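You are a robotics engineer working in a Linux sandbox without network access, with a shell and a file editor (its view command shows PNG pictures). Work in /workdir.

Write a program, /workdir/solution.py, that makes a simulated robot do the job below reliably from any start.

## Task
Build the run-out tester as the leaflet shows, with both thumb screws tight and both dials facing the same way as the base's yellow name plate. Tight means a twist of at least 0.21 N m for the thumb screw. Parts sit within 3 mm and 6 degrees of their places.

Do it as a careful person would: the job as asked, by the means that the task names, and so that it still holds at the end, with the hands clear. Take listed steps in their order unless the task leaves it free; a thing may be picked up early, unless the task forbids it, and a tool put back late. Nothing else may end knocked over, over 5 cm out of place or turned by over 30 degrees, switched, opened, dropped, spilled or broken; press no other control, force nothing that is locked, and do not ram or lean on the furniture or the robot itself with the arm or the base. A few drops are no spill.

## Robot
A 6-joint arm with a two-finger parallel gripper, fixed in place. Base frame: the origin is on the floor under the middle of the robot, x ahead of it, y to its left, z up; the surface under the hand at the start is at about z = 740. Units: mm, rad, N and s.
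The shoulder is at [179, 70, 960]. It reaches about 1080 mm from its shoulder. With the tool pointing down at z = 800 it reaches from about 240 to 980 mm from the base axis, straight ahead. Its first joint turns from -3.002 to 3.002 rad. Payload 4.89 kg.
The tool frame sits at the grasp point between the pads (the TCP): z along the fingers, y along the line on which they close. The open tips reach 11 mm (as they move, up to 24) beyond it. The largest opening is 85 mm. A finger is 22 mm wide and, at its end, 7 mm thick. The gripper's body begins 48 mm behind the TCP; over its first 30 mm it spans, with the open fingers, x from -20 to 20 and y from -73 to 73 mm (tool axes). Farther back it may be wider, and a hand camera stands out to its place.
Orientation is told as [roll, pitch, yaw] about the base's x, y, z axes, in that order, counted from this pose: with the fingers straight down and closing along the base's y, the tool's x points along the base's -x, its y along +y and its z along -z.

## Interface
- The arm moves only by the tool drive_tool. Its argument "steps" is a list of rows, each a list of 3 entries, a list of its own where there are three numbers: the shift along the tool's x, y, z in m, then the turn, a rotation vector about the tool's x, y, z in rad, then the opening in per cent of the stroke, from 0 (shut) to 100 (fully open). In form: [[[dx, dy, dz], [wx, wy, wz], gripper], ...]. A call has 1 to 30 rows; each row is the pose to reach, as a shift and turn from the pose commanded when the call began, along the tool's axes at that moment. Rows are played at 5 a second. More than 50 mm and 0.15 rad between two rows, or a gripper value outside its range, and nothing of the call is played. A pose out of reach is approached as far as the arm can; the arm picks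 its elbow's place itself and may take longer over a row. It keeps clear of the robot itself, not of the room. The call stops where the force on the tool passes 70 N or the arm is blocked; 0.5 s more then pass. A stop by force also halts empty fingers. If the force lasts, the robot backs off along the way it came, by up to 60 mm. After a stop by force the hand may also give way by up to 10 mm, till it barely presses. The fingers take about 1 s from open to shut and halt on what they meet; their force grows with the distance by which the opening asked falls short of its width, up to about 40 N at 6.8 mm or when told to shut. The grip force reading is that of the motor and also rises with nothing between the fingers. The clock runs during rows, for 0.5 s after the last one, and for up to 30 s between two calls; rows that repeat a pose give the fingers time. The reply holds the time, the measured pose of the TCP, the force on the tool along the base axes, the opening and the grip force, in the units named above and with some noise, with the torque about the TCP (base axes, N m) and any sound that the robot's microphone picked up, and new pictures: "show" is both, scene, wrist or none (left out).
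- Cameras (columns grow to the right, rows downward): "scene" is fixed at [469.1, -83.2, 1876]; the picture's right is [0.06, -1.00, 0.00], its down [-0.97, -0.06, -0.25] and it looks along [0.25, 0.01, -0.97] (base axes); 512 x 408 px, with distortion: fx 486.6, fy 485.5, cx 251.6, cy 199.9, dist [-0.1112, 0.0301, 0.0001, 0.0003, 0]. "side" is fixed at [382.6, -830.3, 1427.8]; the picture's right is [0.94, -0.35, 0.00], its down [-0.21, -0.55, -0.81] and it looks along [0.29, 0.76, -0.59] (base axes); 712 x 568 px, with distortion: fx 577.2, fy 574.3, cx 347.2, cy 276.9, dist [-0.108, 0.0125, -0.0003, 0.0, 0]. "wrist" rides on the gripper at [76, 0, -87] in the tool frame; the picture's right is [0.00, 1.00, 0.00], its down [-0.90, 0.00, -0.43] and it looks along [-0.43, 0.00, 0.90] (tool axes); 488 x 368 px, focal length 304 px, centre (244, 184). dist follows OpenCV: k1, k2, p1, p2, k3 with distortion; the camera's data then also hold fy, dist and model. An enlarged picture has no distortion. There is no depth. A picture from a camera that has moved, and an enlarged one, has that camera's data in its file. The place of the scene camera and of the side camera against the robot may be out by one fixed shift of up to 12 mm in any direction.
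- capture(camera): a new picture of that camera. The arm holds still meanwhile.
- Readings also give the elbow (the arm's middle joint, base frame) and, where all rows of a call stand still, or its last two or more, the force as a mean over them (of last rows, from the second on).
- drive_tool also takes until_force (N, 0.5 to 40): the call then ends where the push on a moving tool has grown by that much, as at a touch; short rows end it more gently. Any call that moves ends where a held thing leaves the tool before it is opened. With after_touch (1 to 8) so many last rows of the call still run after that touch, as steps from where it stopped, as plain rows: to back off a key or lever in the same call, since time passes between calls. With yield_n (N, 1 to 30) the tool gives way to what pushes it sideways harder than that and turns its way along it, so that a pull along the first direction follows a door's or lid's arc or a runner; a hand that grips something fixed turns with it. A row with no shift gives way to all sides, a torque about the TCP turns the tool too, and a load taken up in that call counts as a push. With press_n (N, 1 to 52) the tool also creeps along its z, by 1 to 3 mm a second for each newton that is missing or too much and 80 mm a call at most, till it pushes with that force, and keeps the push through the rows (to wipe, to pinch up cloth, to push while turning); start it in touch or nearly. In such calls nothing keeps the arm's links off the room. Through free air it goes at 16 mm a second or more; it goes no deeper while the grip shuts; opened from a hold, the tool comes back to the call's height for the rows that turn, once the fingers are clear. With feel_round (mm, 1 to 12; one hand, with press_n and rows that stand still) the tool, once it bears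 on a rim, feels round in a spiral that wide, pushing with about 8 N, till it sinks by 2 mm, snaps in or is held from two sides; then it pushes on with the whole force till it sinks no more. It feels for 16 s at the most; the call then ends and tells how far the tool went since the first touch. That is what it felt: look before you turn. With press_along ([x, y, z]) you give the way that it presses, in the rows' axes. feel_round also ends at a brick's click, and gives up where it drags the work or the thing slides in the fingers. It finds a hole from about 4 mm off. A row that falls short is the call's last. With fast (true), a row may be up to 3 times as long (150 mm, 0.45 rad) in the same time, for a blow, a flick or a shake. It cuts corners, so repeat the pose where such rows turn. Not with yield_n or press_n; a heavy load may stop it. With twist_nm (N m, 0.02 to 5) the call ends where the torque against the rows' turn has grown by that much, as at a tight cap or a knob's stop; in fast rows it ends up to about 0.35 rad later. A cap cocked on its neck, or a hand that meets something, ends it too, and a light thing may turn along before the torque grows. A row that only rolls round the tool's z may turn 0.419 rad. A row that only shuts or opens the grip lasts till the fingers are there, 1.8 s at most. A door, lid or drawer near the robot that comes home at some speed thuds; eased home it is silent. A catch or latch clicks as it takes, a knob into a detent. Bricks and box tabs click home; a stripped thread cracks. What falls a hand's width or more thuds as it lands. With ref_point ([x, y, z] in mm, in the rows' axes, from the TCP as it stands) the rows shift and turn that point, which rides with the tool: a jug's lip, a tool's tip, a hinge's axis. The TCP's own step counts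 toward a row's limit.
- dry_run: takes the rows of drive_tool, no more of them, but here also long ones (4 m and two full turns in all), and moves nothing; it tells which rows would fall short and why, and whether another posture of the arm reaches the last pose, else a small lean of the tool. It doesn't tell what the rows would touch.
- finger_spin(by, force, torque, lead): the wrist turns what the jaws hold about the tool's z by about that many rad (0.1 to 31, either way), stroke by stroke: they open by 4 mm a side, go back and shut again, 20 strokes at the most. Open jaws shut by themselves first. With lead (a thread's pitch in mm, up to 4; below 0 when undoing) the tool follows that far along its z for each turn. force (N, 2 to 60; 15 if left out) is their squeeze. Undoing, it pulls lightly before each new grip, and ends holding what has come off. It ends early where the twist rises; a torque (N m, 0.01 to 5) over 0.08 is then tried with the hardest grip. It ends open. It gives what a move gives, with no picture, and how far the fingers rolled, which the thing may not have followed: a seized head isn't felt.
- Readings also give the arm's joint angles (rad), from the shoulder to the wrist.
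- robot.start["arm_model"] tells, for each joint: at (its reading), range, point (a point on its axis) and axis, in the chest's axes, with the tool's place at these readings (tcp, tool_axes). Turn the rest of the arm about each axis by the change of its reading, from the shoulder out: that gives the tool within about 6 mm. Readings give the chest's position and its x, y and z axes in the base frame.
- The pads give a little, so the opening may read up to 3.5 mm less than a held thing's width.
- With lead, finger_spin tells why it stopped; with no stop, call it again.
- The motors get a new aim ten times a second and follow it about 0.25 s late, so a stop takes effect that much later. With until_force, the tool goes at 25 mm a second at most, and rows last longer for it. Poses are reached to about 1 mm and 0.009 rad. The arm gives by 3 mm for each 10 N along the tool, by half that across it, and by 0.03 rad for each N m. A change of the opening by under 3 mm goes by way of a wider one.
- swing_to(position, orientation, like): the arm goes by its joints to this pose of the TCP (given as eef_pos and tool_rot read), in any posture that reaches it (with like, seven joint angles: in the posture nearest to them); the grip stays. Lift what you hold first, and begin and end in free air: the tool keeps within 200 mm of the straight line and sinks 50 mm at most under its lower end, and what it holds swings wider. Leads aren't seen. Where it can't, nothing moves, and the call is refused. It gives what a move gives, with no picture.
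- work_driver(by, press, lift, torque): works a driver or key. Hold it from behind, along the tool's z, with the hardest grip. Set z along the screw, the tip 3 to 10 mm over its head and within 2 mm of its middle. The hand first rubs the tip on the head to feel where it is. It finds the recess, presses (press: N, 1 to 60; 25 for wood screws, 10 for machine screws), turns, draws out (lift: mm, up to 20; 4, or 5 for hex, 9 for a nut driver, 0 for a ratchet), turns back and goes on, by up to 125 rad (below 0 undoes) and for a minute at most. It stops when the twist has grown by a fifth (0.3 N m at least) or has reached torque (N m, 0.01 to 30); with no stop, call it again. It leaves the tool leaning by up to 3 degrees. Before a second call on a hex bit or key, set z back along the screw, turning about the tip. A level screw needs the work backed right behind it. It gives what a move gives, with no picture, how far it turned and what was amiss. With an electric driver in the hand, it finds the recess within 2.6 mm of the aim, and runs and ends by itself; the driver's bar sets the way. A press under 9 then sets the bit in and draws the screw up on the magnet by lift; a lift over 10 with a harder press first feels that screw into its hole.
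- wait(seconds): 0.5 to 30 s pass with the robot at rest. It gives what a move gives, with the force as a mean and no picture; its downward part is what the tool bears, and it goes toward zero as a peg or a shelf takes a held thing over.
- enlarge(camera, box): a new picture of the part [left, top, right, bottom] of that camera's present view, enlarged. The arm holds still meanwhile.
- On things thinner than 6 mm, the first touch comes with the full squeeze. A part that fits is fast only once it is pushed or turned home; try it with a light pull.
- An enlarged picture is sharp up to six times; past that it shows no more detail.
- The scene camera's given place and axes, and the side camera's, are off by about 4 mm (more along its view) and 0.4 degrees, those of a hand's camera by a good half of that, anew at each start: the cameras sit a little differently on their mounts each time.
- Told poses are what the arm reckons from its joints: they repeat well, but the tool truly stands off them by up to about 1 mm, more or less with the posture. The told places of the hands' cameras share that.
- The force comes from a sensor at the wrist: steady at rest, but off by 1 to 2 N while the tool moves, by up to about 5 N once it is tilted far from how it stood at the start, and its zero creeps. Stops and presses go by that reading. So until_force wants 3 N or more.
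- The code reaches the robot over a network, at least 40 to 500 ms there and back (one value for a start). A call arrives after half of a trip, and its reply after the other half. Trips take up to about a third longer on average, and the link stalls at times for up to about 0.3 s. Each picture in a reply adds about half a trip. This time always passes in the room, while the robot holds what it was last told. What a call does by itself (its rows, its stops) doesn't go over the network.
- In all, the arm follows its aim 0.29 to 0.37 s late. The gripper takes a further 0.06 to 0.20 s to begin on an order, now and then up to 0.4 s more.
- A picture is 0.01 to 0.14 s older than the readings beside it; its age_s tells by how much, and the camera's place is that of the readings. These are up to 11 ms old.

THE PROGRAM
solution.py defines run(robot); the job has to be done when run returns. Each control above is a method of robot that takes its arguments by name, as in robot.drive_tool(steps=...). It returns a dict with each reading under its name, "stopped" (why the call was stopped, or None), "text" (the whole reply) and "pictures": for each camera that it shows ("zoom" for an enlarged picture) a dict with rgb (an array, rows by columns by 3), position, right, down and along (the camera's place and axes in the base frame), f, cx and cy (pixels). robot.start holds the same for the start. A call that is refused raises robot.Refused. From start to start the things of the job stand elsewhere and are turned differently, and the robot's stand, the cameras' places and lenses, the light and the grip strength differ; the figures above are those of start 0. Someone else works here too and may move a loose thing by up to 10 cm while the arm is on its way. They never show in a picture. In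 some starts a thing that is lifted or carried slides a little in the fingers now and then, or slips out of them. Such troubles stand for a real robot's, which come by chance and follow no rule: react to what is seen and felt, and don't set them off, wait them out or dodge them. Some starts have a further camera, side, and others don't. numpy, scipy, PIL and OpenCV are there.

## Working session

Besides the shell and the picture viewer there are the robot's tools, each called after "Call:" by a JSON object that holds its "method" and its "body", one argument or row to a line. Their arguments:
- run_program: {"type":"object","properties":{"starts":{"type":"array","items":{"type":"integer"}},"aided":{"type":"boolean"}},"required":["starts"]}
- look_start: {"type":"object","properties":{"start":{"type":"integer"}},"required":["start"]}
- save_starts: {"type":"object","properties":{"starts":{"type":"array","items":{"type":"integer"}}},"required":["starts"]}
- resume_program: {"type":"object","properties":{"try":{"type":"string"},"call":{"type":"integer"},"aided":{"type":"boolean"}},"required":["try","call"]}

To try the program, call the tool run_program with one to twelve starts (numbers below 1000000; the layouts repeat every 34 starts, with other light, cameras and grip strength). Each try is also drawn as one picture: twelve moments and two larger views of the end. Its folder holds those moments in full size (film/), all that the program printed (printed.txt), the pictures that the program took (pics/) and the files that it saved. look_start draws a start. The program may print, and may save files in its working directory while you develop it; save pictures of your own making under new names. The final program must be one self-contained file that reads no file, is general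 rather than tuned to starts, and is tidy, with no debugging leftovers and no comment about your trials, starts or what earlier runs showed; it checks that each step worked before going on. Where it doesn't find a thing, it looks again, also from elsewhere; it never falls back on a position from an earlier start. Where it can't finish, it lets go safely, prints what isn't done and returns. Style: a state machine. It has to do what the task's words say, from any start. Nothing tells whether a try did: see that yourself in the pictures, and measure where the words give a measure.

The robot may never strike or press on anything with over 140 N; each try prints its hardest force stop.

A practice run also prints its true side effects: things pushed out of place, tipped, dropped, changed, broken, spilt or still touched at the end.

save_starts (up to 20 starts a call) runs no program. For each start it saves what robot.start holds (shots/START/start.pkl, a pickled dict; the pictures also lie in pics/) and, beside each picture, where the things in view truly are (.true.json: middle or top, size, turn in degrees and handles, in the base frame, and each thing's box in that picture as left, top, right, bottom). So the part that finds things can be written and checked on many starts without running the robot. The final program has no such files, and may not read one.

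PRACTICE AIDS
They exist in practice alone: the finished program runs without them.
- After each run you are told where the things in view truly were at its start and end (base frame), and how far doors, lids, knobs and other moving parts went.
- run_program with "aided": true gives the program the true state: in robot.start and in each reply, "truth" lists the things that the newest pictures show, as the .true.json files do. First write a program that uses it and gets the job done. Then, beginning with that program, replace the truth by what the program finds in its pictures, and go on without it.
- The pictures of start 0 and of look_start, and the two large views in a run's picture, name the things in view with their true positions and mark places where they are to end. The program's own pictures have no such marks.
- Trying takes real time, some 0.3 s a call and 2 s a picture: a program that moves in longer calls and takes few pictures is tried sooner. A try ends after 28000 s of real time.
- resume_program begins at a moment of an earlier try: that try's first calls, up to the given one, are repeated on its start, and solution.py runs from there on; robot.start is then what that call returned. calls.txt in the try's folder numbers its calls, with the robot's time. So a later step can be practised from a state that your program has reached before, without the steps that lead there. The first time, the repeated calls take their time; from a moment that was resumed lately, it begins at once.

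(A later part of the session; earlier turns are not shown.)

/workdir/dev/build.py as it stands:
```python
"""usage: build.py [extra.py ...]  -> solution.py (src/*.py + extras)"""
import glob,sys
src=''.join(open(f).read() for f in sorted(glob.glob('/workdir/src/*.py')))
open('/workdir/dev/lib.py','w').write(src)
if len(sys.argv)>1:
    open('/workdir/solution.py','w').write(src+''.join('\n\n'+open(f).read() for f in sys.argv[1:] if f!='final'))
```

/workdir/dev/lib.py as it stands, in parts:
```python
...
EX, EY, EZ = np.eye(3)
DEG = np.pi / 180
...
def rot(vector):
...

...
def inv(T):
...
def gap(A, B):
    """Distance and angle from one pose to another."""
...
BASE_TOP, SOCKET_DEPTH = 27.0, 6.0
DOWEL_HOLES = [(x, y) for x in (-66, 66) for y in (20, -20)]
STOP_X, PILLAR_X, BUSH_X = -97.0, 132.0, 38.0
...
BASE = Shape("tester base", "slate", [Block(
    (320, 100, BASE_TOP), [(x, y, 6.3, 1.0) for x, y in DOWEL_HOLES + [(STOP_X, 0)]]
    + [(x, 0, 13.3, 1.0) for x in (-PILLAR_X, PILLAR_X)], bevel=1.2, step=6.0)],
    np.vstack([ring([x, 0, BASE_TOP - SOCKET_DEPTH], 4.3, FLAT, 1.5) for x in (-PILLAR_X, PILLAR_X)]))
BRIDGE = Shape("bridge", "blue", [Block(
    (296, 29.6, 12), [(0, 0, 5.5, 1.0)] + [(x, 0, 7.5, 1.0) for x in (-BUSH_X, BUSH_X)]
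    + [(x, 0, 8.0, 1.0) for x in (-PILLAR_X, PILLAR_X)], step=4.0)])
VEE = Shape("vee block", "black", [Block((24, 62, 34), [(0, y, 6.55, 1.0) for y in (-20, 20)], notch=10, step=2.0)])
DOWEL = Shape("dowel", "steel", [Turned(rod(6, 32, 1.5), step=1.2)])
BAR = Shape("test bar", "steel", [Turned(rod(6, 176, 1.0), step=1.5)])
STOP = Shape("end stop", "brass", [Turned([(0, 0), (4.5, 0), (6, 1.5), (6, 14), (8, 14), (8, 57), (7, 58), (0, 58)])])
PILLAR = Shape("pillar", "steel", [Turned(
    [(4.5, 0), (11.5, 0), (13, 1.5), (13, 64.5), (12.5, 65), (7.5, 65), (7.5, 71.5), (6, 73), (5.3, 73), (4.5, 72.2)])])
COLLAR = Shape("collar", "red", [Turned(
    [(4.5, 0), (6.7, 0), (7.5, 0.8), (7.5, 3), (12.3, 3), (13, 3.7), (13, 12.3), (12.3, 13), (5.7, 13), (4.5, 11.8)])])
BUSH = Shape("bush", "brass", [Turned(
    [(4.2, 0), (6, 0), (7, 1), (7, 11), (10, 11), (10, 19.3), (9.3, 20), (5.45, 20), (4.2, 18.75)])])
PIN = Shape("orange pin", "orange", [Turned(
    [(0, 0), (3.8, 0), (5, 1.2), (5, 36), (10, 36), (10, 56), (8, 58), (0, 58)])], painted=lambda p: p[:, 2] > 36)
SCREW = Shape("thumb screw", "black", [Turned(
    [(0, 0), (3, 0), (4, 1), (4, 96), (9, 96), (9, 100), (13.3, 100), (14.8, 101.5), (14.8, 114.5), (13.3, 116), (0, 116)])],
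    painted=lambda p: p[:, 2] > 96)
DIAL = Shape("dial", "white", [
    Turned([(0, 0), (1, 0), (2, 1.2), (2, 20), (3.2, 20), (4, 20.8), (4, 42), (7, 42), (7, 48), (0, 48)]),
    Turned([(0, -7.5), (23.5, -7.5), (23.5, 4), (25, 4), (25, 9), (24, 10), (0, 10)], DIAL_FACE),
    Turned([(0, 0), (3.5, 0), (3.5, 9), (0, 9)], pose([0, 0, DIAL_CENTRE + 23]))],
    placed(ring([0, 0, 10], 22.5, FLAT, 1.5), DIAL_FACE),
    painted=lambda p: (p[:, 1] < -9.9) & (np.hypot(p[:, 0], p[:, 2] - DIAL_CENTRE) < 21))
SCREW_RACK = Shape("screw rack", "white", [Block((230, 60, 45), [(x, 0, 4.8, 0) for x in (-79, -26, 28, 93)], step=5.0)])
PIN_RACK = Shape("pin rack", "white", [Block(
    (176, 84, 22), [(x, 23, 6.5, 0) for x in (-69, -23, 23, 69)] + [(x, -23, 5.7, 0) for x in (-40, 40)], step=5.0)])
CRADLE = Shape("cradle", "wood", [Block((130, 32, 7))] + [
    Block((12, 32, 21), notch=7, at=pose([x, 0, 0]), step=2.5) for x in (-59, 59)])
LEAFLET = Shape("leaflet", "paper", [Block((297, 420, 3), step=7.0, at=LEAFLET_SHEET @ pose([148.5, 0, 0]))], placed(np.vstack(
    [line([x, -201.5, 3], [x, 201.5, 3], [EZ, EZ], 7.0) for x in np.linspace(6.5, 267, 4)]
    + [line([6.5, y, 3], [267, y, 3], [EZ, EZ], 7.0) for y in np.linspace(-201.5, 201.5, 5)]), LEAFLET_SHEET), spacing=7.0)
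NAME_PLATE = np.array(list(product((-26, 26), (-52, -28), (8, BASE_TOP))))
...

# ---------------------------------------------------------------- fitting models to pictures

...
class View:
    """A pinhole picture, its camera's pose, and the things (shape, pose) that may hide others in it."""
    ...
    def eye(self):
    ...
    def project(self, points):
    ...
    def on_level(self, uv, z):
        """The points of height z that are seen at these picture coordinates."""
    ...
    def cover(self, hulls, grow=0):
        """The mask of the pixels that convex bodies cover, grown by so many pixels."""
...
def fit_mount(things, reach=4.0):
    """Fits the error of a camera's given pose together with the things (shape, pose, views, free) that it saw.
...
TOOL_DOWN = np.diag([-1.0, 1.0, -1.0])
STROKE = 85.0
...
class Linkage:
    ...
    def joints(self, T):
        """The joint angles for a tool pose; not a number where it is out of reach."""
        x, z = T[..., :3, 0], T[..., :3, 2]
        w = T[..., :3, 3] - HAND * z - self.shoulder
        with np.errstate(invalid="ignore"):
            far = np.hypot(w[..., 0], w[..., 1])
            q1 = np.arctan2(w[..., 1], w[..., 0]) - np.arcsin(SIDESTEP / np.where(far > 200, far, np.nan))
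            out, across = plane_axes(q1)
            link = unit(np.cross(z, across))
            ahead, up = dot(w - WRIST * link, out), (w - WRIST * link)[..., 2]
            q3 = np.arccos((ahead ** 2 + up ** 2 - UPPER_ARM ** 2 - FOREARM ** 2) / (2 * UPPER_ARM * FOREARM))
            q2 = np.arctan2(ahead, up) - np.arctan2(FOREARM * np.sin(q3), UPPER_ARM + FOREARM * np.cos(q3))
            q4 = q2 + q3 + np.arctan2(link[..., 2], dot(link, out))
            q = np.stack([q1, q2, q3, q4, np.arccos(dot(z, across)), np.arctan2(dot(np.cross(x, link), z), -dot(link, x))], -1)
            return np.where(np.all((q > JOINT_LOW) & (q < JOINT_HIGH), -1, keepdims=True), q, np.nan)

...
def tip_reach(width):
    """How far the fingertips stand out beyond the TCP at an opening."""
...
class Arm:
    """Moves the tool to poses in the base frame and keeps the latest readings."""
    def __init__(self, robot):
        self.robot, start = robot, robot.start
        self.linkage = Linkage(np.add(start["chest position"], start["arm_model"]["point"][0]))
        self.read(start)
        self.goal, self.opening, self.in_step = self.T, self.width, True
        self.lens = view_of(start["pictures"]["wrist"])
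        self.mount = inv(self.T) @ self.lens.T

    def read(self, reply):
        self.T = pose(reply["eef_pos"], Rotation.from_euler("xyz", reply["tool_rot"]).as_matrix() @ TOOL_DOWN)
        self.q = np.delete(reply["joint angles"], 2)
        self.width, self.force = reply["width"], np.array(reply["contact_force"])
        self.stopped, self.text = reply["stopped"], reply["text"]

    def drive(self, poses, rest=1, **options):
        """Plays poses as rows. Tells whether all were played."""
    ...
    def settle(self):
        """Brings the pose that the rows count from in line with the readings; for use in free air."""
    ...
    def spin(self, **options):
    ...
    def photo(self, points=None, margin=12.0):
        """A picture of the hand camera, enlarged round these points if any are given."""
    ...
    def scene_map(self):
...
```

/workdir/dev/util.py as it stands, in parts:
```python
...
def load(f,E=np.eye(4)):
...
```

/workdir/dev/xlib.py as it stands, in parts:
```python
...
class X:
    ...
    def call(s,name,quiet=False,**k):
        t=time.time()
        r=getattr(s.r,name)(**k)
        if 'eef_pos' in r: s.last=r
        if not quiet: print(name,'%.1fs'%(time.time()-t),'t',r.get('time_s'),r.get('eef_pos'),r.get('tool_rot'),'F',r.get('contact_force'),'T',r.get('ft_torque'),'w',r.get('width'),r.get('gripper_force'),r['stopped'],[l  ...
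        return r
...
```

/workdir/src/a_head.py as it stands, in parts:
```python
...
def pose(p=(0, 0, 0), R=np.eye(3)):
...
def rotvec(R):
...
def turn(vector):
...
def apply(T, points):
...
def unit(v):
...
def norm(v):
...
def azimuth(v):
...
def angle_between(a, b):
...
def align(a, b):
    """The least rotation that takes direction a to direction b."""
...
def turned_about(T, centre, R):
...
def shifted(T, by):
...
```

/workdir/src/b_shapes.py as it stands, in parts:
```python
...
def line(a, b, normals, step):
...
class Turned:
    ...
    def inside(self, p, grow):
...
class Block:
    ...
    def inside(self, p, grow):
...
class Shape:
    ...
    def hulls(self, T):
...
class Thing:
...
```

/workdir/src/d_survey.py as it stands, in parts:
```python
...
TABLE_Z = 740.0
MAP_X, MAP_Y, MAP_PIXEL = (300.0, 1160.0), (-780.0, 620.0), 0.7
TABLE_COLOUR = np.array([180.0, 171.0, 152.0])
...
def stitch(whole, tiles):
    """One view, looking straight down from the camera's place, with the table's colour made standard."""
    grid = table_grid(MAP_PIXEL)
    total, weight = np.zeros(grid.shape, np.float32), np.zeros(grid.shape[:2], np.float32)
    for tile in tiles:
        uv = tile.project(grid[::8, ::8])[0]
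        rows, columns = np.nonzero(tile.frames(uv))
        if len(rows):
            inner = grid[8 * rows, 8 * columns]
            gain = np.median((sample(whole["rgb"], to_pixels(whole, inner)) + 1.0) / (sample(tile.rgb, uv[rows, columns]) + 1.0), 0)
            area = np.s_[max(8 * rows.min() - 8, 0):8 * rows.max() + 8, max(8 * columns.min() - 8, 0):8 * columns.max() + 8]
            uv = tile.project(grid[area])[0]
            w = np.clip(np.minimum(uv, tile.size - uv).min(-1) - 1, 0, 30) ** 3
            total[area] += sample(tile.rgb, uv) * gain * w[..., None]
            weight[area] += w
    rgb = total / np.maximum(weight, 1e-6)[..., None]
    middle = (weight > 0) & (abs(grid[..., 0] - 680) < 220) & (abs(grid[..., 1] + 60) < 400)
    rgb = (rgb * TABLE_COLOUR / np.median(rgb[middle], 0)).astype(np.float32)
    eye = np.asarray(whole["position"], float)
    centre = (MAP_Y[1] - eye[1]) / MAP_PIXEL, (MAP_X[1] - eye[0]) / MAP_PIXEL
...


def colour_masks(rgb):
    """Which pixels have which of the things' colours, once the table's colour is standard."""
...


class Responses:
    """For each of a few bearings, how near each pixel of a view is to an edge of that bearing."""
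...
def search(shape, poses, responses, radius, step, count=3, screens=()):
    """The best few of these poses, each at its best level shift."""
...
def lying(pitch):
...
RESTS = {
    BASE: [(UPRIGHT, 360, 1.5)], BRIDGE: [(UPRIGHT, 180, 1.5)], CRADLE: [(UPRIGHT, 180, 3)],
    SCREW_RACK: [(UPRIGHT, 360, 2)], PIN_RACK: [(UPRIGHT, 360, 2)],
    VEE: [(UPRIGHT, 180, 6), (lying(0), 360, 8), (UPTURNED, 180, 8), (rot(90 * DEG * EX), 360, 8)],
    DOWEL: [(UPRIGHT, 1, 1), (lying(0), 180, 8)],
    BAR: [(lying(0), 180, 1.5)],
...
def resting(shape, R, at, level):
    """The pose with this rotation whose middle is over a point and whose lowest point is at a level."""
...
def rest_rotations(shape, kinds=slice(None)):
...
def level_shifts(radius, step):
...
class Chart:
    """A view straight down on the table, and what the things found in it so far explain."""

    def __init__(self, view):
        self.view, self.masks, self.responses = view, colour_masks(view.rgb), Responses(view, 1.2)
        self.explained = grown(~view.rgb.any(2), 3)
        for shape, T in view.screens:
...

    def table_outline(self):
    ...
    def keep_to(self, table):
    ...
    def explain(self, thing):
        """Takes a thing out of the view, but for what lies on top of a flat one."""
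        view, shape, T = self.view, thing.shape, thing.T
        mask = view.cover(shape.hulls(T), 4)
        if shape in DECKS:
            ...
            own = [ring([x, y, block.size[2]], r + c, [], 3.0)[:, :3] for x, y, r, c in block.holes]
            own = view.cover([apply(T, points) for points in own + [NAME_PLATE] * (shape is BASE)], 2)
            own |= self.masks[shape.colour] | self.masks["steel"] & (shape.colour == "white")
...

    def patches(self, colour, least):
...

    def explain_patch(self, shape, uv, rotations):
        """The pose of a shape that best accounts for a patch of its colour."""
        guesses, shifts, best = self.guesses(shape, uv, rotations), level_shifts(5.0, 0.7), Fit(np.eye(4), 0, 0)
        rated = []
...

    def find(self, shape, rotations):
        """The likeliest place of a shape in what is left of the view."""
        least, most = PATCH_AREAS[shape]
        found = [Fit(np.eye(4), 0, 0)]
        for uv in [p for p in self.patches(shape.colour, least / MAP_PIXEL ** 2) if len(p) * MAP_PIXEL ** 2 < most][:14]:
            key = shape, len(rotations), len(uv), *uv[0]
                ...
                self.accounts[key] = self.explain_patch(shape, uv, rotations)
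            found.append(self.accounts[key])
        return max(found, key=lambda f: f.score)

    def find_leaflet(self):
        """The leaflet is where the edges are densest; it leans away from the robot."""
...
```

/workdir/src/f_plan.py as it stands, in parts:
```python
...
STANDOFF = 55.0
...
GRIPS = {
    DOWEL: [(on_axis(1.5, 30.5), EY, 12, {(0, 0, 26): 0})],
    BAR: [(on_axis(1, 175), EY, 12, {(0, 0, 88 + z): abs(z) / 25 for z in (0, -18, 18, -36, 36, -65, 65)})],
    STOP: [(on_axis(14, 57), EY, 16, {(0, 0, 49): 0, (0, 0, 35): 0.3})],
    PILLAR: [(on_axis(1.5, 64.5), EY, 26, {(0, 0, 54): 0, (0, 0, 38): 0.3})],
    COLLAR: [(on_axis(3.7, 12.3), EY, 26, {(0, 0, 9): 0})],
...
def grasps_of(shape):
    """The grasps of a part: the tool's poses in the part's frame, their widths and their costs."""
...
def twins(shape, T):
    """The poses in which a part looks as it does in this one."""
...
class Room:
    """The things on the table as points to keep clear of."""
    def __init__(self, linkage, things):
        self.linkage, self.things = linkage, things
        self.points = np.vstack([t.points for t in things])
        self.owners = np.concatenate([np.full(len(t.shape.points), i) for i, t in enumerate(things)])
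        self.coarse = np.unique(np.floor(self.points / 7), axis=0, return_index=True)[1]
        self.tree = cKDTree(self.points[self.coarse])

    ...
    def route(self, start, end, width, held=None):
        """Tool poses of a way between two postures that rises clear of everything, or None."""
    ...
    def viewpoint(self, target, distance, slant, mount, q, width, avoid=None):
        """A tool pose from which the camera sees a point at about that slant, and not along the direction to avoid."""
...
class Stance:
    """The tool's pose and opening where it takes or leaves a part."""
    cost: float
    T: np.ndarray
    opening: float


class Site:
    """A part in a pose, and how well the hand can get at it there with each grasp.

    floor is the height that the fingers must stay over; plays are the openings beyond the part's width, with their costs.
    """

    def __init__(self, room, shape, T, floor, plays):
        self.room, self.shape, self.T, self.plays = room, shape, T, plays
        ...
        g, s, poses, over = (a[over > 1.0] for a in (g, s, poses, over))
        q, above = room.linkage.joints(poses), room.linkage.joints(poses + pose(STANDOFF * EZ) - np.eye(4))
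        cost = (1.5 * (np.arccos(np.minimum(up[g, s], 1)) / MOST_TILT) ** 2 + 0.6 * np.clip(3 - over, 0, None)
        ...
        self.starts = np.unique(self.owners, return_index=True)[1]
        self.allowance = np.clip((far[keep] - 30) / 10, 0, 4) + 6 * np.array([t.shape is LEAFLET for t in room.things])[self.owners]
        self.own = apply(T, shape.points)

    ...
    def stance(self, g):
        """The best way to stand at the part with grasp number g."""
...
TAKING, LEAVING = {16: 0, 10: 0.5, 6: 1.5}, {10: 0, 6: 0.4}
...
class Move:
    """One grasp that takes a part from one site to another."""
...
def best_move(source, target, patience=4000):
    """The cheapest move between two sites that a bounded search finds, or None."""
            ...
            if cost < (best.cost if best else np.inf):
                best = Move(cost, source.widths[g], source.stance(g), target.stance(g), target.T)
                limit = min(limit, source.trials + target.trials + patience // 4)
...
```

```bash
cd /workdir; python3 - <<'E'
s=open('src/f_plan.py').read()
s=s.replace('''        self.points = np.vstack([t.points for t in things])
        self.owners = np.concatenate([np.full(len(t.shape.points), i) for i, t in enumerate(things)])
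''','''        self.points = np.vstack([np.zeros((1, 3))] + [t.points for t in things])
        self.owners = np.concatenate([[0]] + [np.full(len(t.shape.points), i + 1) for i, t in enumerate(things)])
''')
s=s.replace("6 * np.array([t.shape is LEAFLET for t in room.things])[self.owners]","6 * np.array([0] + [t.shape is LEAFLET for t in room.things])[self.owners]")
s=s.replace("def __init__(self, room, shape, T, floor, plays):","def __init__(self, room, shape, T, plays, floor=TABLE_Z, rise=STANDOFF):")
s=s.replace("poses + pose(STANDOFF * EZ) - np.eye(4)","poses + pose(rise * EZ) - np.eye(4)")
s=s.replace('''    floor is the height that the fingers must stay over; plays are the openings beyond the part's width, with their costs.''','''    plays are the openings beyond the part's width, with their costs. The fingers must stay
    over the floor, and the hand must be able to rise by so much.''')
s=s.replace('''    cost: float
    width: float
    take: Stance
    leave: Stance
    target: np.ndarray
''','''    cost: float
    grasp: int
    width: float
    take: Stance
    target: np.ndarray
''')
s=s.replace("Move(cost, source.widths[g], source.stance(g), target.stance(g), target.T)","Move(cost, g, source.widths[g], source.stance(g), target.T)")
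s+='''

def free_spots(room, table, radius):
    """Points on the table with room round them for a thing of that radius, the handiest first."""
    grid = np.array([(x, y, TABLE_Z) for x, y in product(range(400, 900, 20), range(-560, 500, 20))])
    edge = np.array([cv2.pointPolygonTest(table[:, :2].astype(np.float32), p[:2], True) for p in grid]) - radius
    space = cKDTree(room.tree.data[:, :2]).query(grid[:, :2])[0] - radius
    cost = np.clip(110 - space, 0, None) + 0.25 * abs(norm((grid - room.linkage.shoulder)[:, :2]) - 560) + np.clip(70 - edge, 0, None)
    spots = []
    for i in np.argsort(cost):
        if space[i] > 25 and edge[i] > 30 and all(norm(grid[i] - p) > 120 for p in spots):
            spots.append(grid[i])
    return spots


def staging_poses(shape, spot):
    """Poses in which a part can be put down at a spot, by kind of rest: as it is built in, then on its side."""
    for R, span, _ in RESTS[shape][:1 if shape in (SCREW, BAR, BRIDGE, DIAL) else 2]:
        yield [resting(shape, rot(a * DEG * EZ) @ R, spot, TABLE_Z) for a in range(0, span, 30)]


def staging_move(source, target, table):
    """The cheapest move to a free spot from which the target, if there is one, can be reached, and the cost of both."""
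    room, shape, detour = source.room, source.shape, None
    for spot in free_spots(room, table, shape.radius)[:3]:
        options = []
        for kind, poses in enumerate(staging_poses(shape, spot)):
            for T in poses:
                site = Site(room, shape, T, LEAVING)
                move = best_move(source, site, 400)
                onward = move and target and best_move(site, target, 400)
                if move and (onward or not target):
                    options.append((move.cost + (onward.cost if onward else 0) + 2 * kind, move))
                elif move and angle_between(T[:3, 2], EZ) < angle_between(source.T[:3, 2], EZ) - 0.5:
                    detour = detour or (20, move)
            if options:
                return min(options, key=lambda o: o[0])
    return detour or (np.inf, None)
'''
open('src/f_plan.py','w').write(s)

s=open('src/d_survey.py').read()
s=s.replace('''    rgb = (rgb * TABLE_COLOUR / np.median(rgb[middle], 0)).astype(np.float32)
''','''    rgb = (rgb * TABLE_COLOUR / np.median(rgb[middle], 0)).astype(np.float32)
''')
s=s.replace('''    """A view straight down on the table, and what the things found in it so far explain."""

    def __init__(self, view):
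        self.view, self.masks, self.responses = view, colour_masks(view.rgb), Responses(view, 1.2)
''','''    """A view from above, in standard colours, and what the things found in it so far explain."""

    def __init__(self, view):
        self.pixel = view.project(view.on_level(view.size / 2, TABLE_Z + 10))[1] / view.f
        self.view, self.masks, self.responses = view, colour_masks(view.rgb), Responses(view, max(1.2, 0.5 / self.pixel))
''')
s=s.replace("mask = view.cover(shape.hulls(T), 4)","mask = view.cover(shape.hulls(T), round(2.8 / self.pixel))")
s=s.replace("own + [NAME_PLATE] * (shape is BASE)], 2)","own + [NAME_PLATE] * (shape is BASE)], round(1.5 / self.pixel))")
s=s.replace("self.patches(shape.colour, least / MAP_PIXEL ** 2) if len(p) * MAP_PIXEL ** 2 < most","self.patches(shape.colour, least / self.pixel ** 2) if len(p) * self.pixel ** 2 < most")
s=s.replace("level_shifts(5.0, 0.7), Fit","level_shifts(5.0, np.clip(1.5 * self.pixel, 0.5, 0.7)), Fit")
s=s.replace('''    def find(self, shape, rotations):
        """The likeliest place of a shape in what is left of the view."""''','''    def find(self, shape, rotations, allowed=lambda T: True):
        """The likeliest place of a shape in what is left of the view."""''')
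s=s.replace('''            found.append(self.accounts[key])
''','''            found += [self.accounts[key]] * bool(allowed(self.accounts[key].T))
''')
s=s.replace('''def colour_masks(rgb):''','''def in_standard_colours(view, things, gain):
    """A hand camera's view with the table's colour made standard, and the gain that did it; gain is a first guess."""
    bare = ~view.cover([h for t in things for h in t.shape.hulls(t.T)] + [h for s, T in view.screens for h in s.hulls(T)], 6)
    if gain is not None:
        bare &= colour_masks((view.rgb * gain).astype(np.float32))["table"]
    if bare.mean() > 0.05 or gain is None:
        gain = TABLE_COLOUR / np.median(view.rgb[bare], 0)
    return View((view.rgb * gain).astype(np.float32), view.T, view.f, view.centre, view.screens), gain


def colour_masks(rgb):''')
s+='''

def fit_leaning(shape, T, views):
    """The pose of a thing that may lie on or against others, from its pose as the first view has it."""
    middle, responses = apply(T, shape.middle), [Responses(v, 0.6 * v.f / norm(v.eye - apply(T, shape.middle))) for v in views]
    sight, step = unit(views[0].eye - middle), min(2.5 / shape.radius, 6 * DEG)
    rises = np.arange(TABLE_Z - apply(T, shape.points)[:, 2].min() - 1, 50, 0.8)
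    shifts = (level_shifts(1.7, 0.8)[:, None] + rises[:, None] * sight / sight[2]).reshape(-1, 3)
    tilts = level_shifts(26 * DEG, step)
    if shape.round and abs(T[2, 2]) < 0.7:
        tilts = np.outer(np.arange(-30 * DEG, 30 * DEG, step / 2), unit(np.cross(EZ, T[:3, 2])))
    elif shape is BRIDGE:
        tilts = np.outer(np.arange(-8 * DEG, 8 * DEG, step / 2), T[:3, 1])
    found = []
    for tilt in tilts:
        P = turned_about(T, middle, rot(tilt))
        scores = np.mean([r.scores(shape, P, shifts) for r in responses], 0)
        scores[apply(P, shape.points)[:, 2].min() + shifts[:, 2] < TABLE_Z - 2.5] = 0
        found.append((scores.max(), shifted(P, shifts[scores.argmax()])))
    return max((fit(shape, P, views, 3, 0.1, 2.0) for _, P in sorted(found, key=lambda f: -f[0])[:5]), key=lambda f: f.score)
'''
open('src/d_survey.py','w').write(s)
E
cat > src/g_job.py <<'E'


# ---------------------------------------------------------------- the job

PARK = pose([200, -380, 1090], rot(-1.2 * EZ) @ TOOL_DOWN)
# What is on the table, in the order in which it is best told apart.
STOCK = {BASE: 1, BRIDGE: 1, SCREW_RACK: 1, PIN_RACK: 1, CRADLE: 1, DIAL: 2, VEE: 2, SCREW: 2,
         COLLAR: 2, PIN: 1, STOP: 1, BUSH: 2, PILLAR: 2, BAR: 1, DOWEL: 4}
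LEVEL, LEVEL_TURN = (2, 2, 0.01), (1e-4, 1e-4, 0.03)
THREAD_PITCH, THREAD_LENGTH, TIGHT = 1.25, 9.0, 0.3


@dataclass(eq=False)
class Seat:
    """A part's place on the base. The part slides into it by depth, and the fingers stay over floor."""
    shape: Shape
    place: np.ndarray
    depth: float
    floor: float
    mate: "Seat" = None
    part: Thing = None
    setbacks: int = 0


def leaflet_steps():
    """The seats in the leaflet's order."""
    ends, sides = (-PILLAR_X, PILLAR_X), (-BUSH_X, BUSH_X)
    bridge = Seat(BRIDGE, pose([0, 0, 86]), 8, 75)
    collars = [Seat(COLLAR, pose([x, 0, 95]), 3, 98, bridge) for x in ends]
    bushes = [Seat(BUSH, pose([x, 0, 87]), 11, 98, bridge) for x in sides]
    return [*(Seat(DOWEL, pose([x, y, 11]), 16, BASE_TOP) for x, y in DOWEL_HOLES),
            *(Seat(VEE, pose([x, 0, BASE_TOP]), 16, BASE_TOP) for x in (-66, 66)),
            Seat(STOP, pose([STOP_X, 0, 13]), 14, BASE_TOP),
            Seat(BAR, pose([-87, 0, 59.5], lying(0)), 18, BASE_TOP),
            *(Seat(PILLAR, pose([x, 0, BASE_TOP - SOCKET_DEPTH]), SOCKET_DEPTH, BASE_TOP) for x in ends),
            bridge, *collars,
            *(Seat(SCREW, pose([x, 0, 21]), 87, 108, collar) for x, collar in zip(ends, collars)),
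            Seat(PIN, pose([0, 0, 65.5]), 32.5, 98, bridge), *bushes,
            *(Seat(DIAL, pose([x, 0, 65]), 42, 98, bush) for x, bush in zip(sides, bushes))]


class Stuck(Exception):
    """The job cannot go on."""


class Job:
    """A state machine: each state is a method that returns the next one."""

    def __init__(self, robot):
        self.arm, self.seats, self.things = Arm(robot), leaflet_steps(), []
        self.base = self.table = self.gain = self.scene_error = None
        self.seat = self.part = self.move = self.in_hand = self.aside = None
        self.rejected = []

    # ------------------------------------------------------------ helpers

    def room(self, *without):
        held = self.part if self.in_hand is not None else None
        return Room(self.arm.linkage, [t for t in self.things if t not in without and t is not held])

    def loose(self, shape):
        return [t for t in self.things if t.shape is shape and not t.built]

    def missing(self):
        return [s for s, count in STOCK.items() if sum(t.shape is s for t in self.things) < count]

    def screens(self, *without):
        return [(t.shape, t.T) for t in self.things if t not in without]

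    def travel(self, T, opening=None):
        """Goes to a pose by a way that clears everything. Tells whether it got there."""
        arm = self.arm
        held = None if self.in_hand is None else (self.part.shape, self.in_hand)
        width = max(arm.width, opening or 0)
        poses = self.room().route(arm.q, arm.linkage.joints(T), width, held)
        if poses is None:
            return False
        arm.opening = arm.opening if opening is None else opening
        done = arm.drive([*poses[:-1], T], rest=2)
        arm.settle()
        return done

    def look_from(self, target, distance, slant, avoid=None):
        T = self.room(self.part).viewpoint(target, distance, slant, self.arm.mount, self.arm.q, STROKE, avoid)
        return T is not None and self.travel(T, STROKE)

    def move_base(self, T):
        change = T @ inv(self.base.T)
        for thing in self.things:
            thing.T = change @ thing.T if thing.built else thing.T

    def seat_pose(self, seat):
        T = self.base.T @ seat.place
        if seat.mate:
            mate, nominal = seat.mate.part.T, self.base.T @ seat.mate.place
            point = apply(mate @ inv(nominal), T[:3, 3]) if seat.mate.shape is BRIDGE else mate[:3, 3]
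            T = pose([*point[:2], T[2, 3]], T[:3, :3])
        return T

    def seat_site(self, room):
        seat = self.seat
        return Site(room, seat.shape, self.seat_pose(seat), LEAVING, self.base.T[2, 3] + seat.floor, seat.depth + 45)

    def holding(self):
        return self.move.width - 4.5 < self.arm.width < self.move.width + 3

    def setback(self, what):
        print(f"{self.seat.shape.name}: {what}")
        self.seat.setbacks += 1
        if self.seat.setbacks > 10:
            raise Stuck(what)

    def lose(self, what):
        """Gives up what is known of the part's place."""
        self.setback(what)
        self.things.remove(self.part)
        self.part = self.in_hand = None
        return self.survey

    # ------------------------------------------------------------ finding things

    def survey(self):
        """Maps the table with the scene camera."""
        self.travel(PARK, STROKE)
        view = self.arm.scene_map()
        if self.scene_error is None:
            self.calibrate(view)
        view.T = self.scene_error @ view.T
        chart = Chart(view)
        leaflet = Thing(LEAFLET, chart.find_leaflet().T)
        chart.explain(leaflet)
        self.table = chart.table_outline()
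        chart.keep_to(self.table)
        base = chart.find(BASE, rest_rotations(BASE))
        if base.score > 0.4 and gap(base.T, self.base.T)[0] > 3:
            self.move_base(base.T)
        self.things = [leaflet] + [t for t in self.things if t.built]
        for thing in self.things[1:]:
            chart.explain(thing)
        self.take_stock(chart)
        return self.choose

    def take_stock(self, chart):
        """Adds the missing things that a chart shows."""
        for shape in STOCK:
            def allowed(T):
                return all(s is not shape or norm(apply(T, shape.middle) - p) > 10 for s, p in self.rejected)

            while shape in self.missing():
                found = chart.find(shape, rest_rotations(shape), allowed)
                if found.score < 0.28:
                    break
                self.things.append(Thing(shape, found.T))
                chart.explain(self.things[-1])

    def calibrate(self, scene):
        """Finds the errors of both cameras' given places from pictures of the base."""
        arm, chart = self.arm, Chart(scene)
        leaflet = Thing(LEAFLET, chart.find_leaflet().T)
        chart.explain(leaflet)
        seen = fit(BASE, chart.find(BASE, rest_rotations(BASE)).T, [scene], (5, 5, 20), LEVEL_TURN)
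        self.base = Thing(BASE, pose([*seen.T[:2, 3], TABLE_Z], seen.T[:3, :3]), True)
        self.things, views = [leaflet, self.base], []
        outward = azimuth(seen.T[:3, 3] - arm.linkage.shoulder)
        for height, yaw in ((260, -1.7), (260, 0), (260, 1.7), (135, 1.7), (135, 0), (135, -1.7)):
            if self.travel(pose(self.base.T[:3, 3] + height * EZ, rot((outward + yaw) * EZ) @ TOOL_DOWN)):
                views.append(arm.photo())
        poses = [self.base.T @ turn(a * DEG * EZ) for a in (-1, 0, 1)]
        rough = search(BASE, poses, [Responses(v, 3.0) for v in views[:3]], 35, 1.5)[0]
        error, (found,) = fit_mount([(BASE, rough.T, views, True)], 5.0)
        if found.score < 0.3:
            raise Stuck("the base was not found")
        arm.mount, self.base.T = arm.mount @ error, found.T
        self.scene_error = found.T @ inv(seen.T)
        self.gain = in_standard_colours(views[1], self.things, None)[1]

    # ------------------------------------------------------------ choosing

    def choose(self):
        """Picks the next seat and a part for it."""
        self.seat = next((s for s in self.seats if s.part is None), None)
        if self.seat is None:
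            return self.finish
        parts = self.loose(self.seat.shape)
        if not parts:
            self.setback("not found")
            return self.survey
        self.part = self.part if self.part in parts else min(parts, key=lambda t: (len(self.burdens(t)), norm(t.middle - self.base.middle)))
        self.aside = False
        return self.look

    def burdens(self, part):
        """The loose parts that lie on a part."""
        above = (part.points[::2, None] + np.outer(np.arange(4, 60, 3), EZ)).reshape(-1, 3)
        return [t for t in self.things if t is not part and t.shape in GRIPS and not t.built
                and norm(t.middle - part.middle) < t.shape.radius + part.shape.radius + 60 and t.middle[2] > part.middle[2] - 2
                and t.shape.inside(apply(inv(t.T), above), -1.0).sum() > 3]

    def look(self):
        """Measures the part with the hand camera."""
        arm, part, shape = self.arm, self.part, self.part.shape
        if not self.look_from(part.middle, 210 + 0.5 * shape.radius, 0):
            return self.lose("no view of it")
        view, self.gain = in_standard_colours(arm.photo(part.points, 28), self.things, self.gain)
        chart = Chart(view)
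        for thing in self.things:
            if thing is not part and norm(thing.middle - part.middle) < thing.shape.radius + shape.radius + 70:
                chart.explain(thing)
        found = chart.find(shape, rest_rotations(shape))
        if found.score < 0.25:
            self.rejected.append((shape, part.middle))
            return self.lose("it is not where it was")
        found = fit(shape, found.T, [view], LEVEL, LEVEL_TURN, 1.5)
        part.T = found.T
        if found.score < 0.45 or self.room(part).tree.query(part.points)[0].min() < 7:
            if self.look_from(part.middle, 210 + 0.5 * shape.radius, 40 * DEG, unit(part.middle - view.eye)):
                views = [view, arm.photo(np.vstack([part.points, part.points + 25 * EZ]), 15)]
                for v in views:
                    v.screens += self.screens(part)
                plain, leaning = fit(shape, part.T, views, LEVEL, LEVEL_TURN, 1.5), fit_leaning(shape, part.T, views)
                part.T = (leaning if leaning.score > plain.score + 0.07 else plain).T
        return self.plan

    def plan(self):
        """Chooses a grasp for the seat, or else for a free spot on the table."""
        part = self.part
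        burdens = self.burdens(part)
        if burdens:
            self.part, self.aside = burdens[0], True
            return self.look
        room = self.room(part)
        source, target = Site(room, part.shape, part.T, TAKING), None if self.aside else self.seat_site(room)
        self.move = target and best_move(source, target)
        if not self.move or self.move.cost > 9:
            cost, staging = staging_move(source, target, self.table)
            if staging and (not self.move or cost + 1 < self.move.cost):
                self.move, self.aside = staging, True
        if self.move:
            return self.pick
        self.setback("no grasp")
        neighbours = [t for t in room.things if t.shape in GRIPS and not t.built]
        self.part, self.aside = min(neighbours, key=lambda t: cKDTree(t.points).query(part.points)[0].min()), True
        return self.look

    # ------------------------------------------------------------ moving a part

    def pick(self):
        """Checks the part's place from just above, grips it and lifts it."""
        arm, part, take = self.arm, self.part, self.move.take
        if not self.travel(shifted(take.T, STANDOFF * EZ), take.opening):
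            return self.lose("no way to it")
        view = arm.photo(part.points)
        found = fit(part.shape, part.T, [view], (2, 2, 0.1), LEVEL_TURN, 2.5, self.screens(part))
        if found.score < 0.3:
            self.setback("it has moved")
            return self.look
        T, held = found.T @ inv(part.T) @ take.T, inv(take.T) @ part.T
        part.T = found.T
        arm.line(shifted(T, 35 * EZ), rest=0)
        arm.line(T, 4.0, until_force=6)
        if gap(arm.T, T)[0] > 2.5:
            self.setback("the fingers met something")
            arm.line(shifted(arm.T, STANDOFF * EZ))
            return self.look
        held = shifted(held, (inv(arm.T) @ T)[:3, 3] * [1, 0, 1])
        arm.grip(0)
        if not self.holding():
            self.setback("the grip failed")
            arm.grip(take.opening)
            arm.line(shifted(T, STANDOFF * EZ))
            return self.look
        self.in_hand = held
        arm.line(shifted(T, 12 * EZ), 4.0, rest=0) and arm.line(shifted(T, STANDOFF * EZ), 15.0)
        return self.carry if self.holding() else self.lose("it slipped out")

    def carry(self):
        """Brings the part over its target, and checks that the base is where it was."""
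        arm, room = self.arm, self.room()
        site = Site(room, self.part.shape, self.move.target, LEAVING) if self.aside else self.seat_site(room)
        self.leave = site.stance(self.move.grasp)
        if self.leave.T is None:
            raise Stuck("no room at the seat")
        depth = 0 if self.aside else self.seat.depth
        arrived = self.travel(shifted(self.leave.T, (depth + 45) * EZ))
        if not self.holding():
            return self.lose("it slipped out")
        if not arrived:
            self.setback("no way to the seat")
            return self.carry
        if not self.aside:
            view = arm.photo()
            view.screens += self.screens(self.part, self.base) + [(self.part.shape, arm.T @ self.in_hand)]
            found = fit(BASE, self.base.T, [view], (3, 3, 0.01), LEVEL_TURN, 4.0)
            if found.score < 0.3:
                raise Stuck("the base has moved")
            self.move_base(found.T)
        return self.aim

    def measure_in_hand(self, view):
        """Finds where the part sits between the fingers."""
        arm, shape, held = self.arm, self.part.shape, self.in_hand
        own = View(view.rgb, arm.mount, view.f, view.centre, [(view.screens[0][0], np.eye(4))])
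        found = fit(shape, held, [own], (1, 0.2, 1), (0.02, 0.06, 0.02), 2.0)
        if found.score < 0.45:
            grip = (tip_reach(self.move.width) - 7) * EZ
            starts = [shifted(turned_about(held, grip, rot(a * DEG * EY)), [x, 0, z])
                      for x, z, a in product((-6, -3, 0, 3, 6), (-3, 0, 3, 6), (-16, -8, 0, 8, 16))]
            other = max((fit(shape, T, [own], (2, 0.2, 2), (0.02, 0.08, 0.02), 2.0) for T in starts), key=lambda f: f.score)
            found = other if other.score > found.score + 0.1 else found
        return found

    def tool_for(self, target):
        """The tool's pose that puts the held part at a target, turned as little as may be from the present."""
        now, shape = self.arm.T @ self.in_hand, self.part.shape
        T = min(twins(shape, target), key=lambda P: gap(P, now)[1])
        if shape.round:
            T = pose(T[:3, 3], align(now[:3, 2], T[:3, 2]) @ now[:3, :3])
        return T @ inv(self.in_hand)

    def aim(self):
        """Measures part and seat in one picture, close to each other."""
        arm, seat, part = self.arm, self.seat, self.part
        target, depth = (self.move.target, 0) if self.aside else (self.seat_pose(seat), seat.depth)
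        arm.line(shifted(self.tool_for(target), (depth + 16) * EZ), 12.0, rest=2)
        arm.settle()
        if not self.holding():
            return self.lose("it slipped out")
        now = arm.T @ self.in_hand
        points = apply(now, part.shape.points)
        view = arm.photo(np.vstack([points, points[points[:, 2] < points[:, 2].min() + 3] - 22 * EZ]), 12)
        found = self.measure_in_hand(view)
        if found.score > 0.25:
            self.in_hand = found.T
        if self.aside:
            return self.put_down
        mate = seat.mate.part if seat.mate else self.base
        view.screens += self.screens(part, mate) + [(part.shape, arm.T @ self.in_hand)]
        found = fit(mate.shape, mate.T, [view], (0.7, 0.7, 0.01), (1e-4, 1e-4, 0.002), 2.0)
        if found.score > 0.3 and seat.mate:
            mate.T = found.T
        elif found.score > 0.3:
            self.move_base(found.T)
        return self.insert

    def let_go(self):
        arm = self.arm
        self.part.T, self.in_hand = arm.T @ self.in_hand, None
        arm.grip(self.leave.opening)
        arm.line(shifted(arm.T, 15 * EZ), 5.0, rest=0)
        arm.line(shifted(arm.T, (STANDOFF - 15) * EZ), 15.0, rest=2)
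        arm.settle()

    def put_down(self):
        arm, T = self.arm, self.tool_for(self.move.target)
        arm.line(shifted(T, 5 * EZ), 5.0)
        arm.line(shifted(T, -3 * EZ), 1.0, until_force=3)
        self.let_go()
        self.part.T = resting(self.part.shape, self.move.target[:3, :3], self.part.middle, TABLE_Z)
        return self.choose

    def insert(self):
        """Slides the part into its seat and pushes it home."""
        arm, seat = self.arm, self.seat
        T = self.tool_for(self.seat_pose(seat))
        arm.line(shifted(T, (seat.depth + 4) * EZ), 5.0)
        arm.line(shifted(T, -6 * EZ), 2.0, until_force=8)
        short = arm.T[2, 3] - T[2, 3]
        if short > seat.depth - 3 and short > 1.5:
            down = (-EZ @ arm.T[:3, :3]).tolist()
            arm.drive([arm.goal], rest=2, press_n=15, feel_round=4, press_along=down)
        else:
            arm.drive([arm.goal], rest=6, press_n=15, press_along=(-EZ @ arm.T[:3, :3]).tolist())
        self.let_go()
        return self.check

    def check(self):
        """Looks whether the part sits in its seat."""
        seat, part = self.seat, self.part
        T = self.seat_pose(seat)
        view = self.arm.photo(apply(T, part.shape.points))
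        found = max((fit(part.shape, shifted(T, z * EZ), [view], (0.5, 0.5, 3), 0.01, 2.0, self.screens(part))
                     for z in (-4, 0, 4, 8)), key=lambda f: f.score)
        if found.score < 0.3:
            return self.lose("it is not in its seat")
        part.T, part.built, seat.part = pose([*found.T[:2, 3], T[2, 3]], T[:3, :3]), True, part
        return self.tighten if seat.shape is SCREW else self.choose

    def tighten(self):
        """Grips the screw's head from above and turns it down until it is tight."""
        arm, part = self.arm, self.part
        head = apply(part.T, 110 * EZ) + (tip_reach(29.6) - 7) * EZ
        T = pose(head, rot((azimuth(head - arm.linkage.shoulder) - 0.2) * EZ) @ TOOL_DOWN)
        self.travel(shifted(T, 40 * EZ), 42)
        arm.line(T, 4.0, until_force=6)
        for _ in range(4):
            arm.spin(by=31, force=15, torque=TIGHT, lead=THREAD_PITCH)
            if "tight" in arm.text:
                break
        arm.line(shifted(arm.T, STANDOFF * EZ), 12.0)
        part.T = shifted(part.T, -THREAD_LENGTH * EZ)
        return self.choose

    def finish(self):
        self.travel(PARK, STROKE)
        print("The run-out tester is built.")


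def run(robot):
    job = Job(robot)
    state = job.survey
    try:
        while state:
            state = state()
    except Stuck as trouble:
        print(f"Stopped: {trouble}.")
E
cat > dev/hooks.py <<'E'
# ======================= development instrumentation (not part of the final program)
import pickle as _pk, time as _tm, os as _os, traceback as _tb, sys as _sys
np.set_printoptions(precision=2, suppress=True, linewidth=200)
_log = None; _N = dict(calls=0, photo=0, t0=_tm.time()); _JOB = [None]
def LOG(*a):
    global _log
    if _log is None: _log = open('log.txt', 'w')
    _log.write(' '.join(('%.2f' % x) if isinstance(x, (float, np.floating)) else str(x) for x in a) + '\n'); _log.flush()
_STD = ('time_s', 'eef_pos', 'tool_rot', 'contact_force', 'ft_torque', 'width', 'gripper_force', 'joint angles', 'elbow', 'chest position', 'chest axes')
class _Proxy:
    def __init__(s, r): s.r = r; s.start = r.start; s.truth = None
    def __getattr__(s, name):
        if name == 'Refused': return s.r.Refused
        def call(**k):
            _N['calls'] += 1
            r = getattr(s.r, name)(**k)
            if r.get('truth'): s.truth = r['truth']
            if 'eef_pos' in r:
                extra = [l for l in r['text'].split('\n') if l.split(':')[0] not in _STD and l.strip()]
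                LOG('   #%d' % _N['calls'], name[:5], len(k.get('steps', [])), {a: b for a, b in k.items() if a not in ('steps', 'press_along')} or '', 't%.0f' % r['time_s'], r['eef_pos'], 'F', r['contact_force'], 'w', r['width'], r['stopped'] or '', extra or '')
            return r
        return call
_fit = fit
_items = []
def fit(shape, T, views, *a, **k):
    f = _fit(shape, T, views, *a, **k)
    who = _sys._getframe(1).f_code.co_name
    if who not in ('explain_patch', '<genexpr>', '<listcomp>') or _sys._getframe(2).f_code.co_name in ('check',):
        LOG('   fit', who, shape.name, 'score', f.score, 'n', f.samples, 'moved', apply(f.T, shape.middle) - apply(T, shape.middle), 'rot', rotvec(f.T[:3, :3] @ T[:3, :3].T) / DEG, 'at', apply(f.T, shape.middle))
        _items.append((shape.name, f.T, f.score, [(getattr(v, 'tag', None) or _TAG.get(id(v.rgb)), v.T) for v in views], who))
    return f
_TAG = {}; _KEEP = []
_photo = Arm.photo
def _photo2(self, *a, **k):
    v = _photo(self, *a, **k); _N['photo'] += 1; v.tag = 'p%03d' % _N['photo']; _TAG[id(v.rgb)] = v.tag; _KEEP[:] = _KEEP[-8:] + [v.rgb]
    _os.makedirs('views', exist_ok=True)
    cv2.imwrite('views/%s.png' % v.tag, v.rgb[..., ::-1])
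    j = _JOB[0]
    _pk.dump(dict(T=v.T, f=v.f, centre=v.centre, tool=self.T, width=self.width, opening=self.opening, in_hand=j.in_hand, gain=j.gain, things=[(t.shape.name, t.T, t.built, t is j.part) for t in j.things], truth=self.robot.truth), open('views/%s.pkl' % v.tag, 'wb'))
    LOG('   photo', v.tag, '#%d' % _N['calls'], 'f', round(v.f)); return v
Arm.photo = _photo2
_isc = in_standard_colours
def in_standard_colours(view, *a):
    v, g = _isc(view, *a); v.tag = getattr(view, 'tag', None); return v, g
_map = Arm.scene_map
def _map2(self):
    v = _map(self); _N['photo'] += 1; v.tag = 'p%03d' % _N['photo']; _os.makedirs('views', exist_ok=True)
    cv2.imwrite('views/%s.png' % v.tag, np.clip(v.rgb[..., ::-1], 0, 255).astype(np.uint8))
    _pk.dump(dict(T=v.T, f=v.f, centre=v.centre, truth=self.robot.truth, scene=True, error=_JOB[0].scene_error), open('views/%s.pkl' % v.tag, 'wb')); LOG('   map', v.tag); return v
Arm.scene_map = _map2
_find = Chart.find
def _find2(self, shape, *a):
    f = _find(self, shape, *a); LOG('   find', shape.name, f.score, apply(f.T, shape.middle), 'z', f.T[:3, 2]); return f
Chart.find = _find2
_lean = fit_leaning
def fit_leaning(shape, T, views):
    f = _lean(shape, T, views); LOG('   leaning', f.score, 'moved', apply(f.T, shape.middle) - apply(T, shape.middle), 'rot', rotvec(f.T[:3, :3] @ T[:3, :3].T) / DEG)
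    _items.append((shape.name, f.T, f.score, [(getattr(v, 'tag', None), v.T) for v in views], 'leaning')); return f
def _wrap(name):
    f = getattr(Job, name)
    def g(self):
        _JOB[0] = self
        LOG('==', name, self.seat and '%d:%s' % (self.seats.index(self.seat), self.seat.shape.name), self.part and self.part.shape.name, 'aside' if self.aside else '', 'call', _N['calls'], 'real %.0f' % (_tm.time() - _N['t0']))
        _os.makedirs('states', exist_ok=True)
        if name in ('choose', 'insert', 'tighten', 'look'): _pk.dump(_dump(self), open('states/%04d_%s.pkl' % (_N['calls'], name), 'wb'))
        if STOP_AT(self, name): return None
        try: nxt = f(self)
        finally: _pk.dump(_items, open('fits.pkl', 'wb'))
        if name == 'plan' and self.move:
            m = self.move; LOG('   move cost', m.cost, 'w', m.width, 'open', m.take.opening, 'take', m.take.cost, 'tilt %.0f' % (angle_between(m.take.T[:3, 2], -EZ) / DEG), 'G', grasps_of(self.part.shape)[0][m.grasp][:3, 2:].T.ravel(), 'aside' if self.aside else '')
        return nxt
    g.__name__ = name; setattr(Job, name, g)
_SH = {s.name: s for s in [*STOCK, LEAFLET]}
def _dump(j):
    ix = lambda t: j.things.index(t) if t in j.things else None
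    d = {k: v for k, v in j.__dict__.items() if k not in ('arm', 'seats', 'things', 'base', 'seat', 'part', 'rejected', 'move', 'leave')}
    flat = lambda o: o and {k: (flat(v) if isinstance(v, Stance) else v) for k, v in o.__dict__.items()}
    return dict(d=d, things=[dict(t.__dict__, shape=t.shape.name) for t in j.things], base=ix(j.base), part=ix(j.part), seat=j.seat and j.seats.index(j.seat), seats=[ix(s.part) for s in j.seats],
                move=flat(j.move), leave=flat(getattr(j, 'leave', None)), arm={k: getattr(j.arm, k) for k in ('goal', 'opening', 'in_step', 'mount')}, lens=(j.arm.lens.rgb.shape, j.arm.lens.f, j.arm.lens.centre), q=j.arm.q)
def _restore(j, s):
    j.__dict__.update(s['d']); j.things = [Thing(**dict(t, shape=_SH[t['shape']])) for t in s['things']]
    at = lambda i: None if i is None else j.things[i]
    j.base, j.part, j.seat = at(s['base']), at(s['part']), None if s['seat'] is None else j.seats[s['seat']]
    for seat, i in zip(j.seats, s['seats']): seat.part = at(i)
    j.move = s['move'] and Move(**dict(s['move'], take=Stance(**s['move']['take']))); j.leave = s['leave'] and Stance(**s['leave'])
    j.arm.__dict__.update(s['arm']); j.arm.lens = View(np.zeros(s['lens'][0], np.uint8), np.eye(4), *s['lens'][1:])
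STATES = [n for n in ('survey', 'sweep', 'choose', 'look', 'plan', 'pick', 'carry', 'aim', 'put_down', 'insert', 'check', 'tighten', 'finish', 'inspect', 'push', 'find_base', 'give_up', 'drag') if hasattr(Job, n)]
for _n in STATES: _wrap(_n)
_sb = Job.setback
def _sb2(self, what): LOG('!! setback', what); return _sb(self, what)
Job.setback = _sb2
STOP_AT = lambda job, name: False
RESUME = None
_run = run
def run(robot):
    try:
        if not RESUME: return _run(_Proxy(robot))
        first = _pk.load(open('/workdir/shots/0/start.pkl', 'rb')); p = _Proxy(robot); p.start = dict(first, **{k: v for k, v in robot.start.items() if k != 'pictures'})
        job = Job(p); _restore(job, _pk.load(open(RESUME, 'rb'))); state = getattr(job, RESUME[:-4].split('/')[-1][5:]); _N['calls'] = int(RESUME.split('/')[-1][:4])
        while state: state = state()
    except Exception:
        LOG(_tb.format_exc()); print(_tb.format_exc()[-600:])
E
cat > /tmp/cfg.py <<'E'
STOP_AT = lambda job, name: name == 'choose' and job.seats[3].part is not None
E
python3 dev/build.py dev/hooks.py /tmp/cfg.py; python3 -c "import solution"
```

```text
(no output)
```

Call:
{"method": "run_program", "body": {
  "starts": [3],
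  "aided": true
}}

```text
start 3: the program ran to its end; ended at 277 s after 115 calls; force stops 0; side effects: none; picture: runs/008_start3/film.png
truly, at the start (base frame, mm): tester base middle [695.0, 59.0, 753.0], turned -89.0 degrees; steel dowel middle [883.0, 342.0, 756.0], turned 27.0 degrees; steel dowel middle [832.0, 245.0, 756.0], turned 165.0 degrees; steel dowel middle [804.0, 260.0, 756.0], turned 134.0 degrees; steel dowel middle [716.0, 393.0, 756.0], turned 42.0 degrees; brass end stop middle [700.0, 486.0, 769.0], turned -55.0 degrees; vee block middle [548.0, 219.0, 757.0], turned -12.0 degrees; vee block middle [784.0, 190.0, 757.0], turned -170.0 degrees; test bar middle [501.0, -9.0, 746.0], turned 116.0 degrees; bridge pillar middle [764.0, -202.0, 776.0], turned -114.0 degrees; bridge pillar middle [598.0, 163.0, 776.0], turned -100.0 degrees; tester bridge middle [868.0, 65.0, 746.0], turned -90.0 degrees; clamp collar middle [815.0, -453.0, 746.0], turned -26.0 degrees; clamp collar middle [692.0, -288.0, 746.0], turned 149.0 degrees; brass stem bush middle [602.0, -433.0, 750.0], turned 94.0 degrees; brass stem bush middle [587.0, -376.0, 750.0], turned 146.0 degrees
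truly, at the end (base frame, mm): tester base middle [695.0, 59.0, 753.0], turned -89.0 degrees; steel dowel middle [676.0, -7.0, 769.0], turned 4.0 degrees; steel dowel middle [675.0, 125.0, 769.0], turned 166.0 degrees; steel dowel middle [715.0, 125.0, 769.0], turned 37.0 degrees; steel dowel middle [716.0, -7.0, 769.0], turned 13.0 degrees; brass end stop middle [700.0, 486.0, 769.0], turned -55.0 degrees; vee block middle [548.0, 219.0, 757.0], turned -12.0 degrees; vee block middle [784.0, 190.0, 757.0], turned -170.0 degrees; test bar middle [501.0, -9.0, 746.0], turned 116.0 degrees; bridge pillar middle [764.0, -202.0, 776.0], turned -114.0 degrees; bridge pillar middle [598.0, 163.0, 776.0], turned -100.0 degrees; tester bridge middle [868.0, 65.0, 746.0], turned -90.0 degrees; clamp collar middle [815.0, -453.0, 746.0], turned -26.0 degrees; clamp collar middle [692.0, -288.0, 746.0], turned 149.0 degrees; brass stem bush middle [602.0, -433.0, 750.0], turned 94.0 degrees; brass stem bush middle [587.0, -376.0, 750.0], turned 146.0 degrees
```

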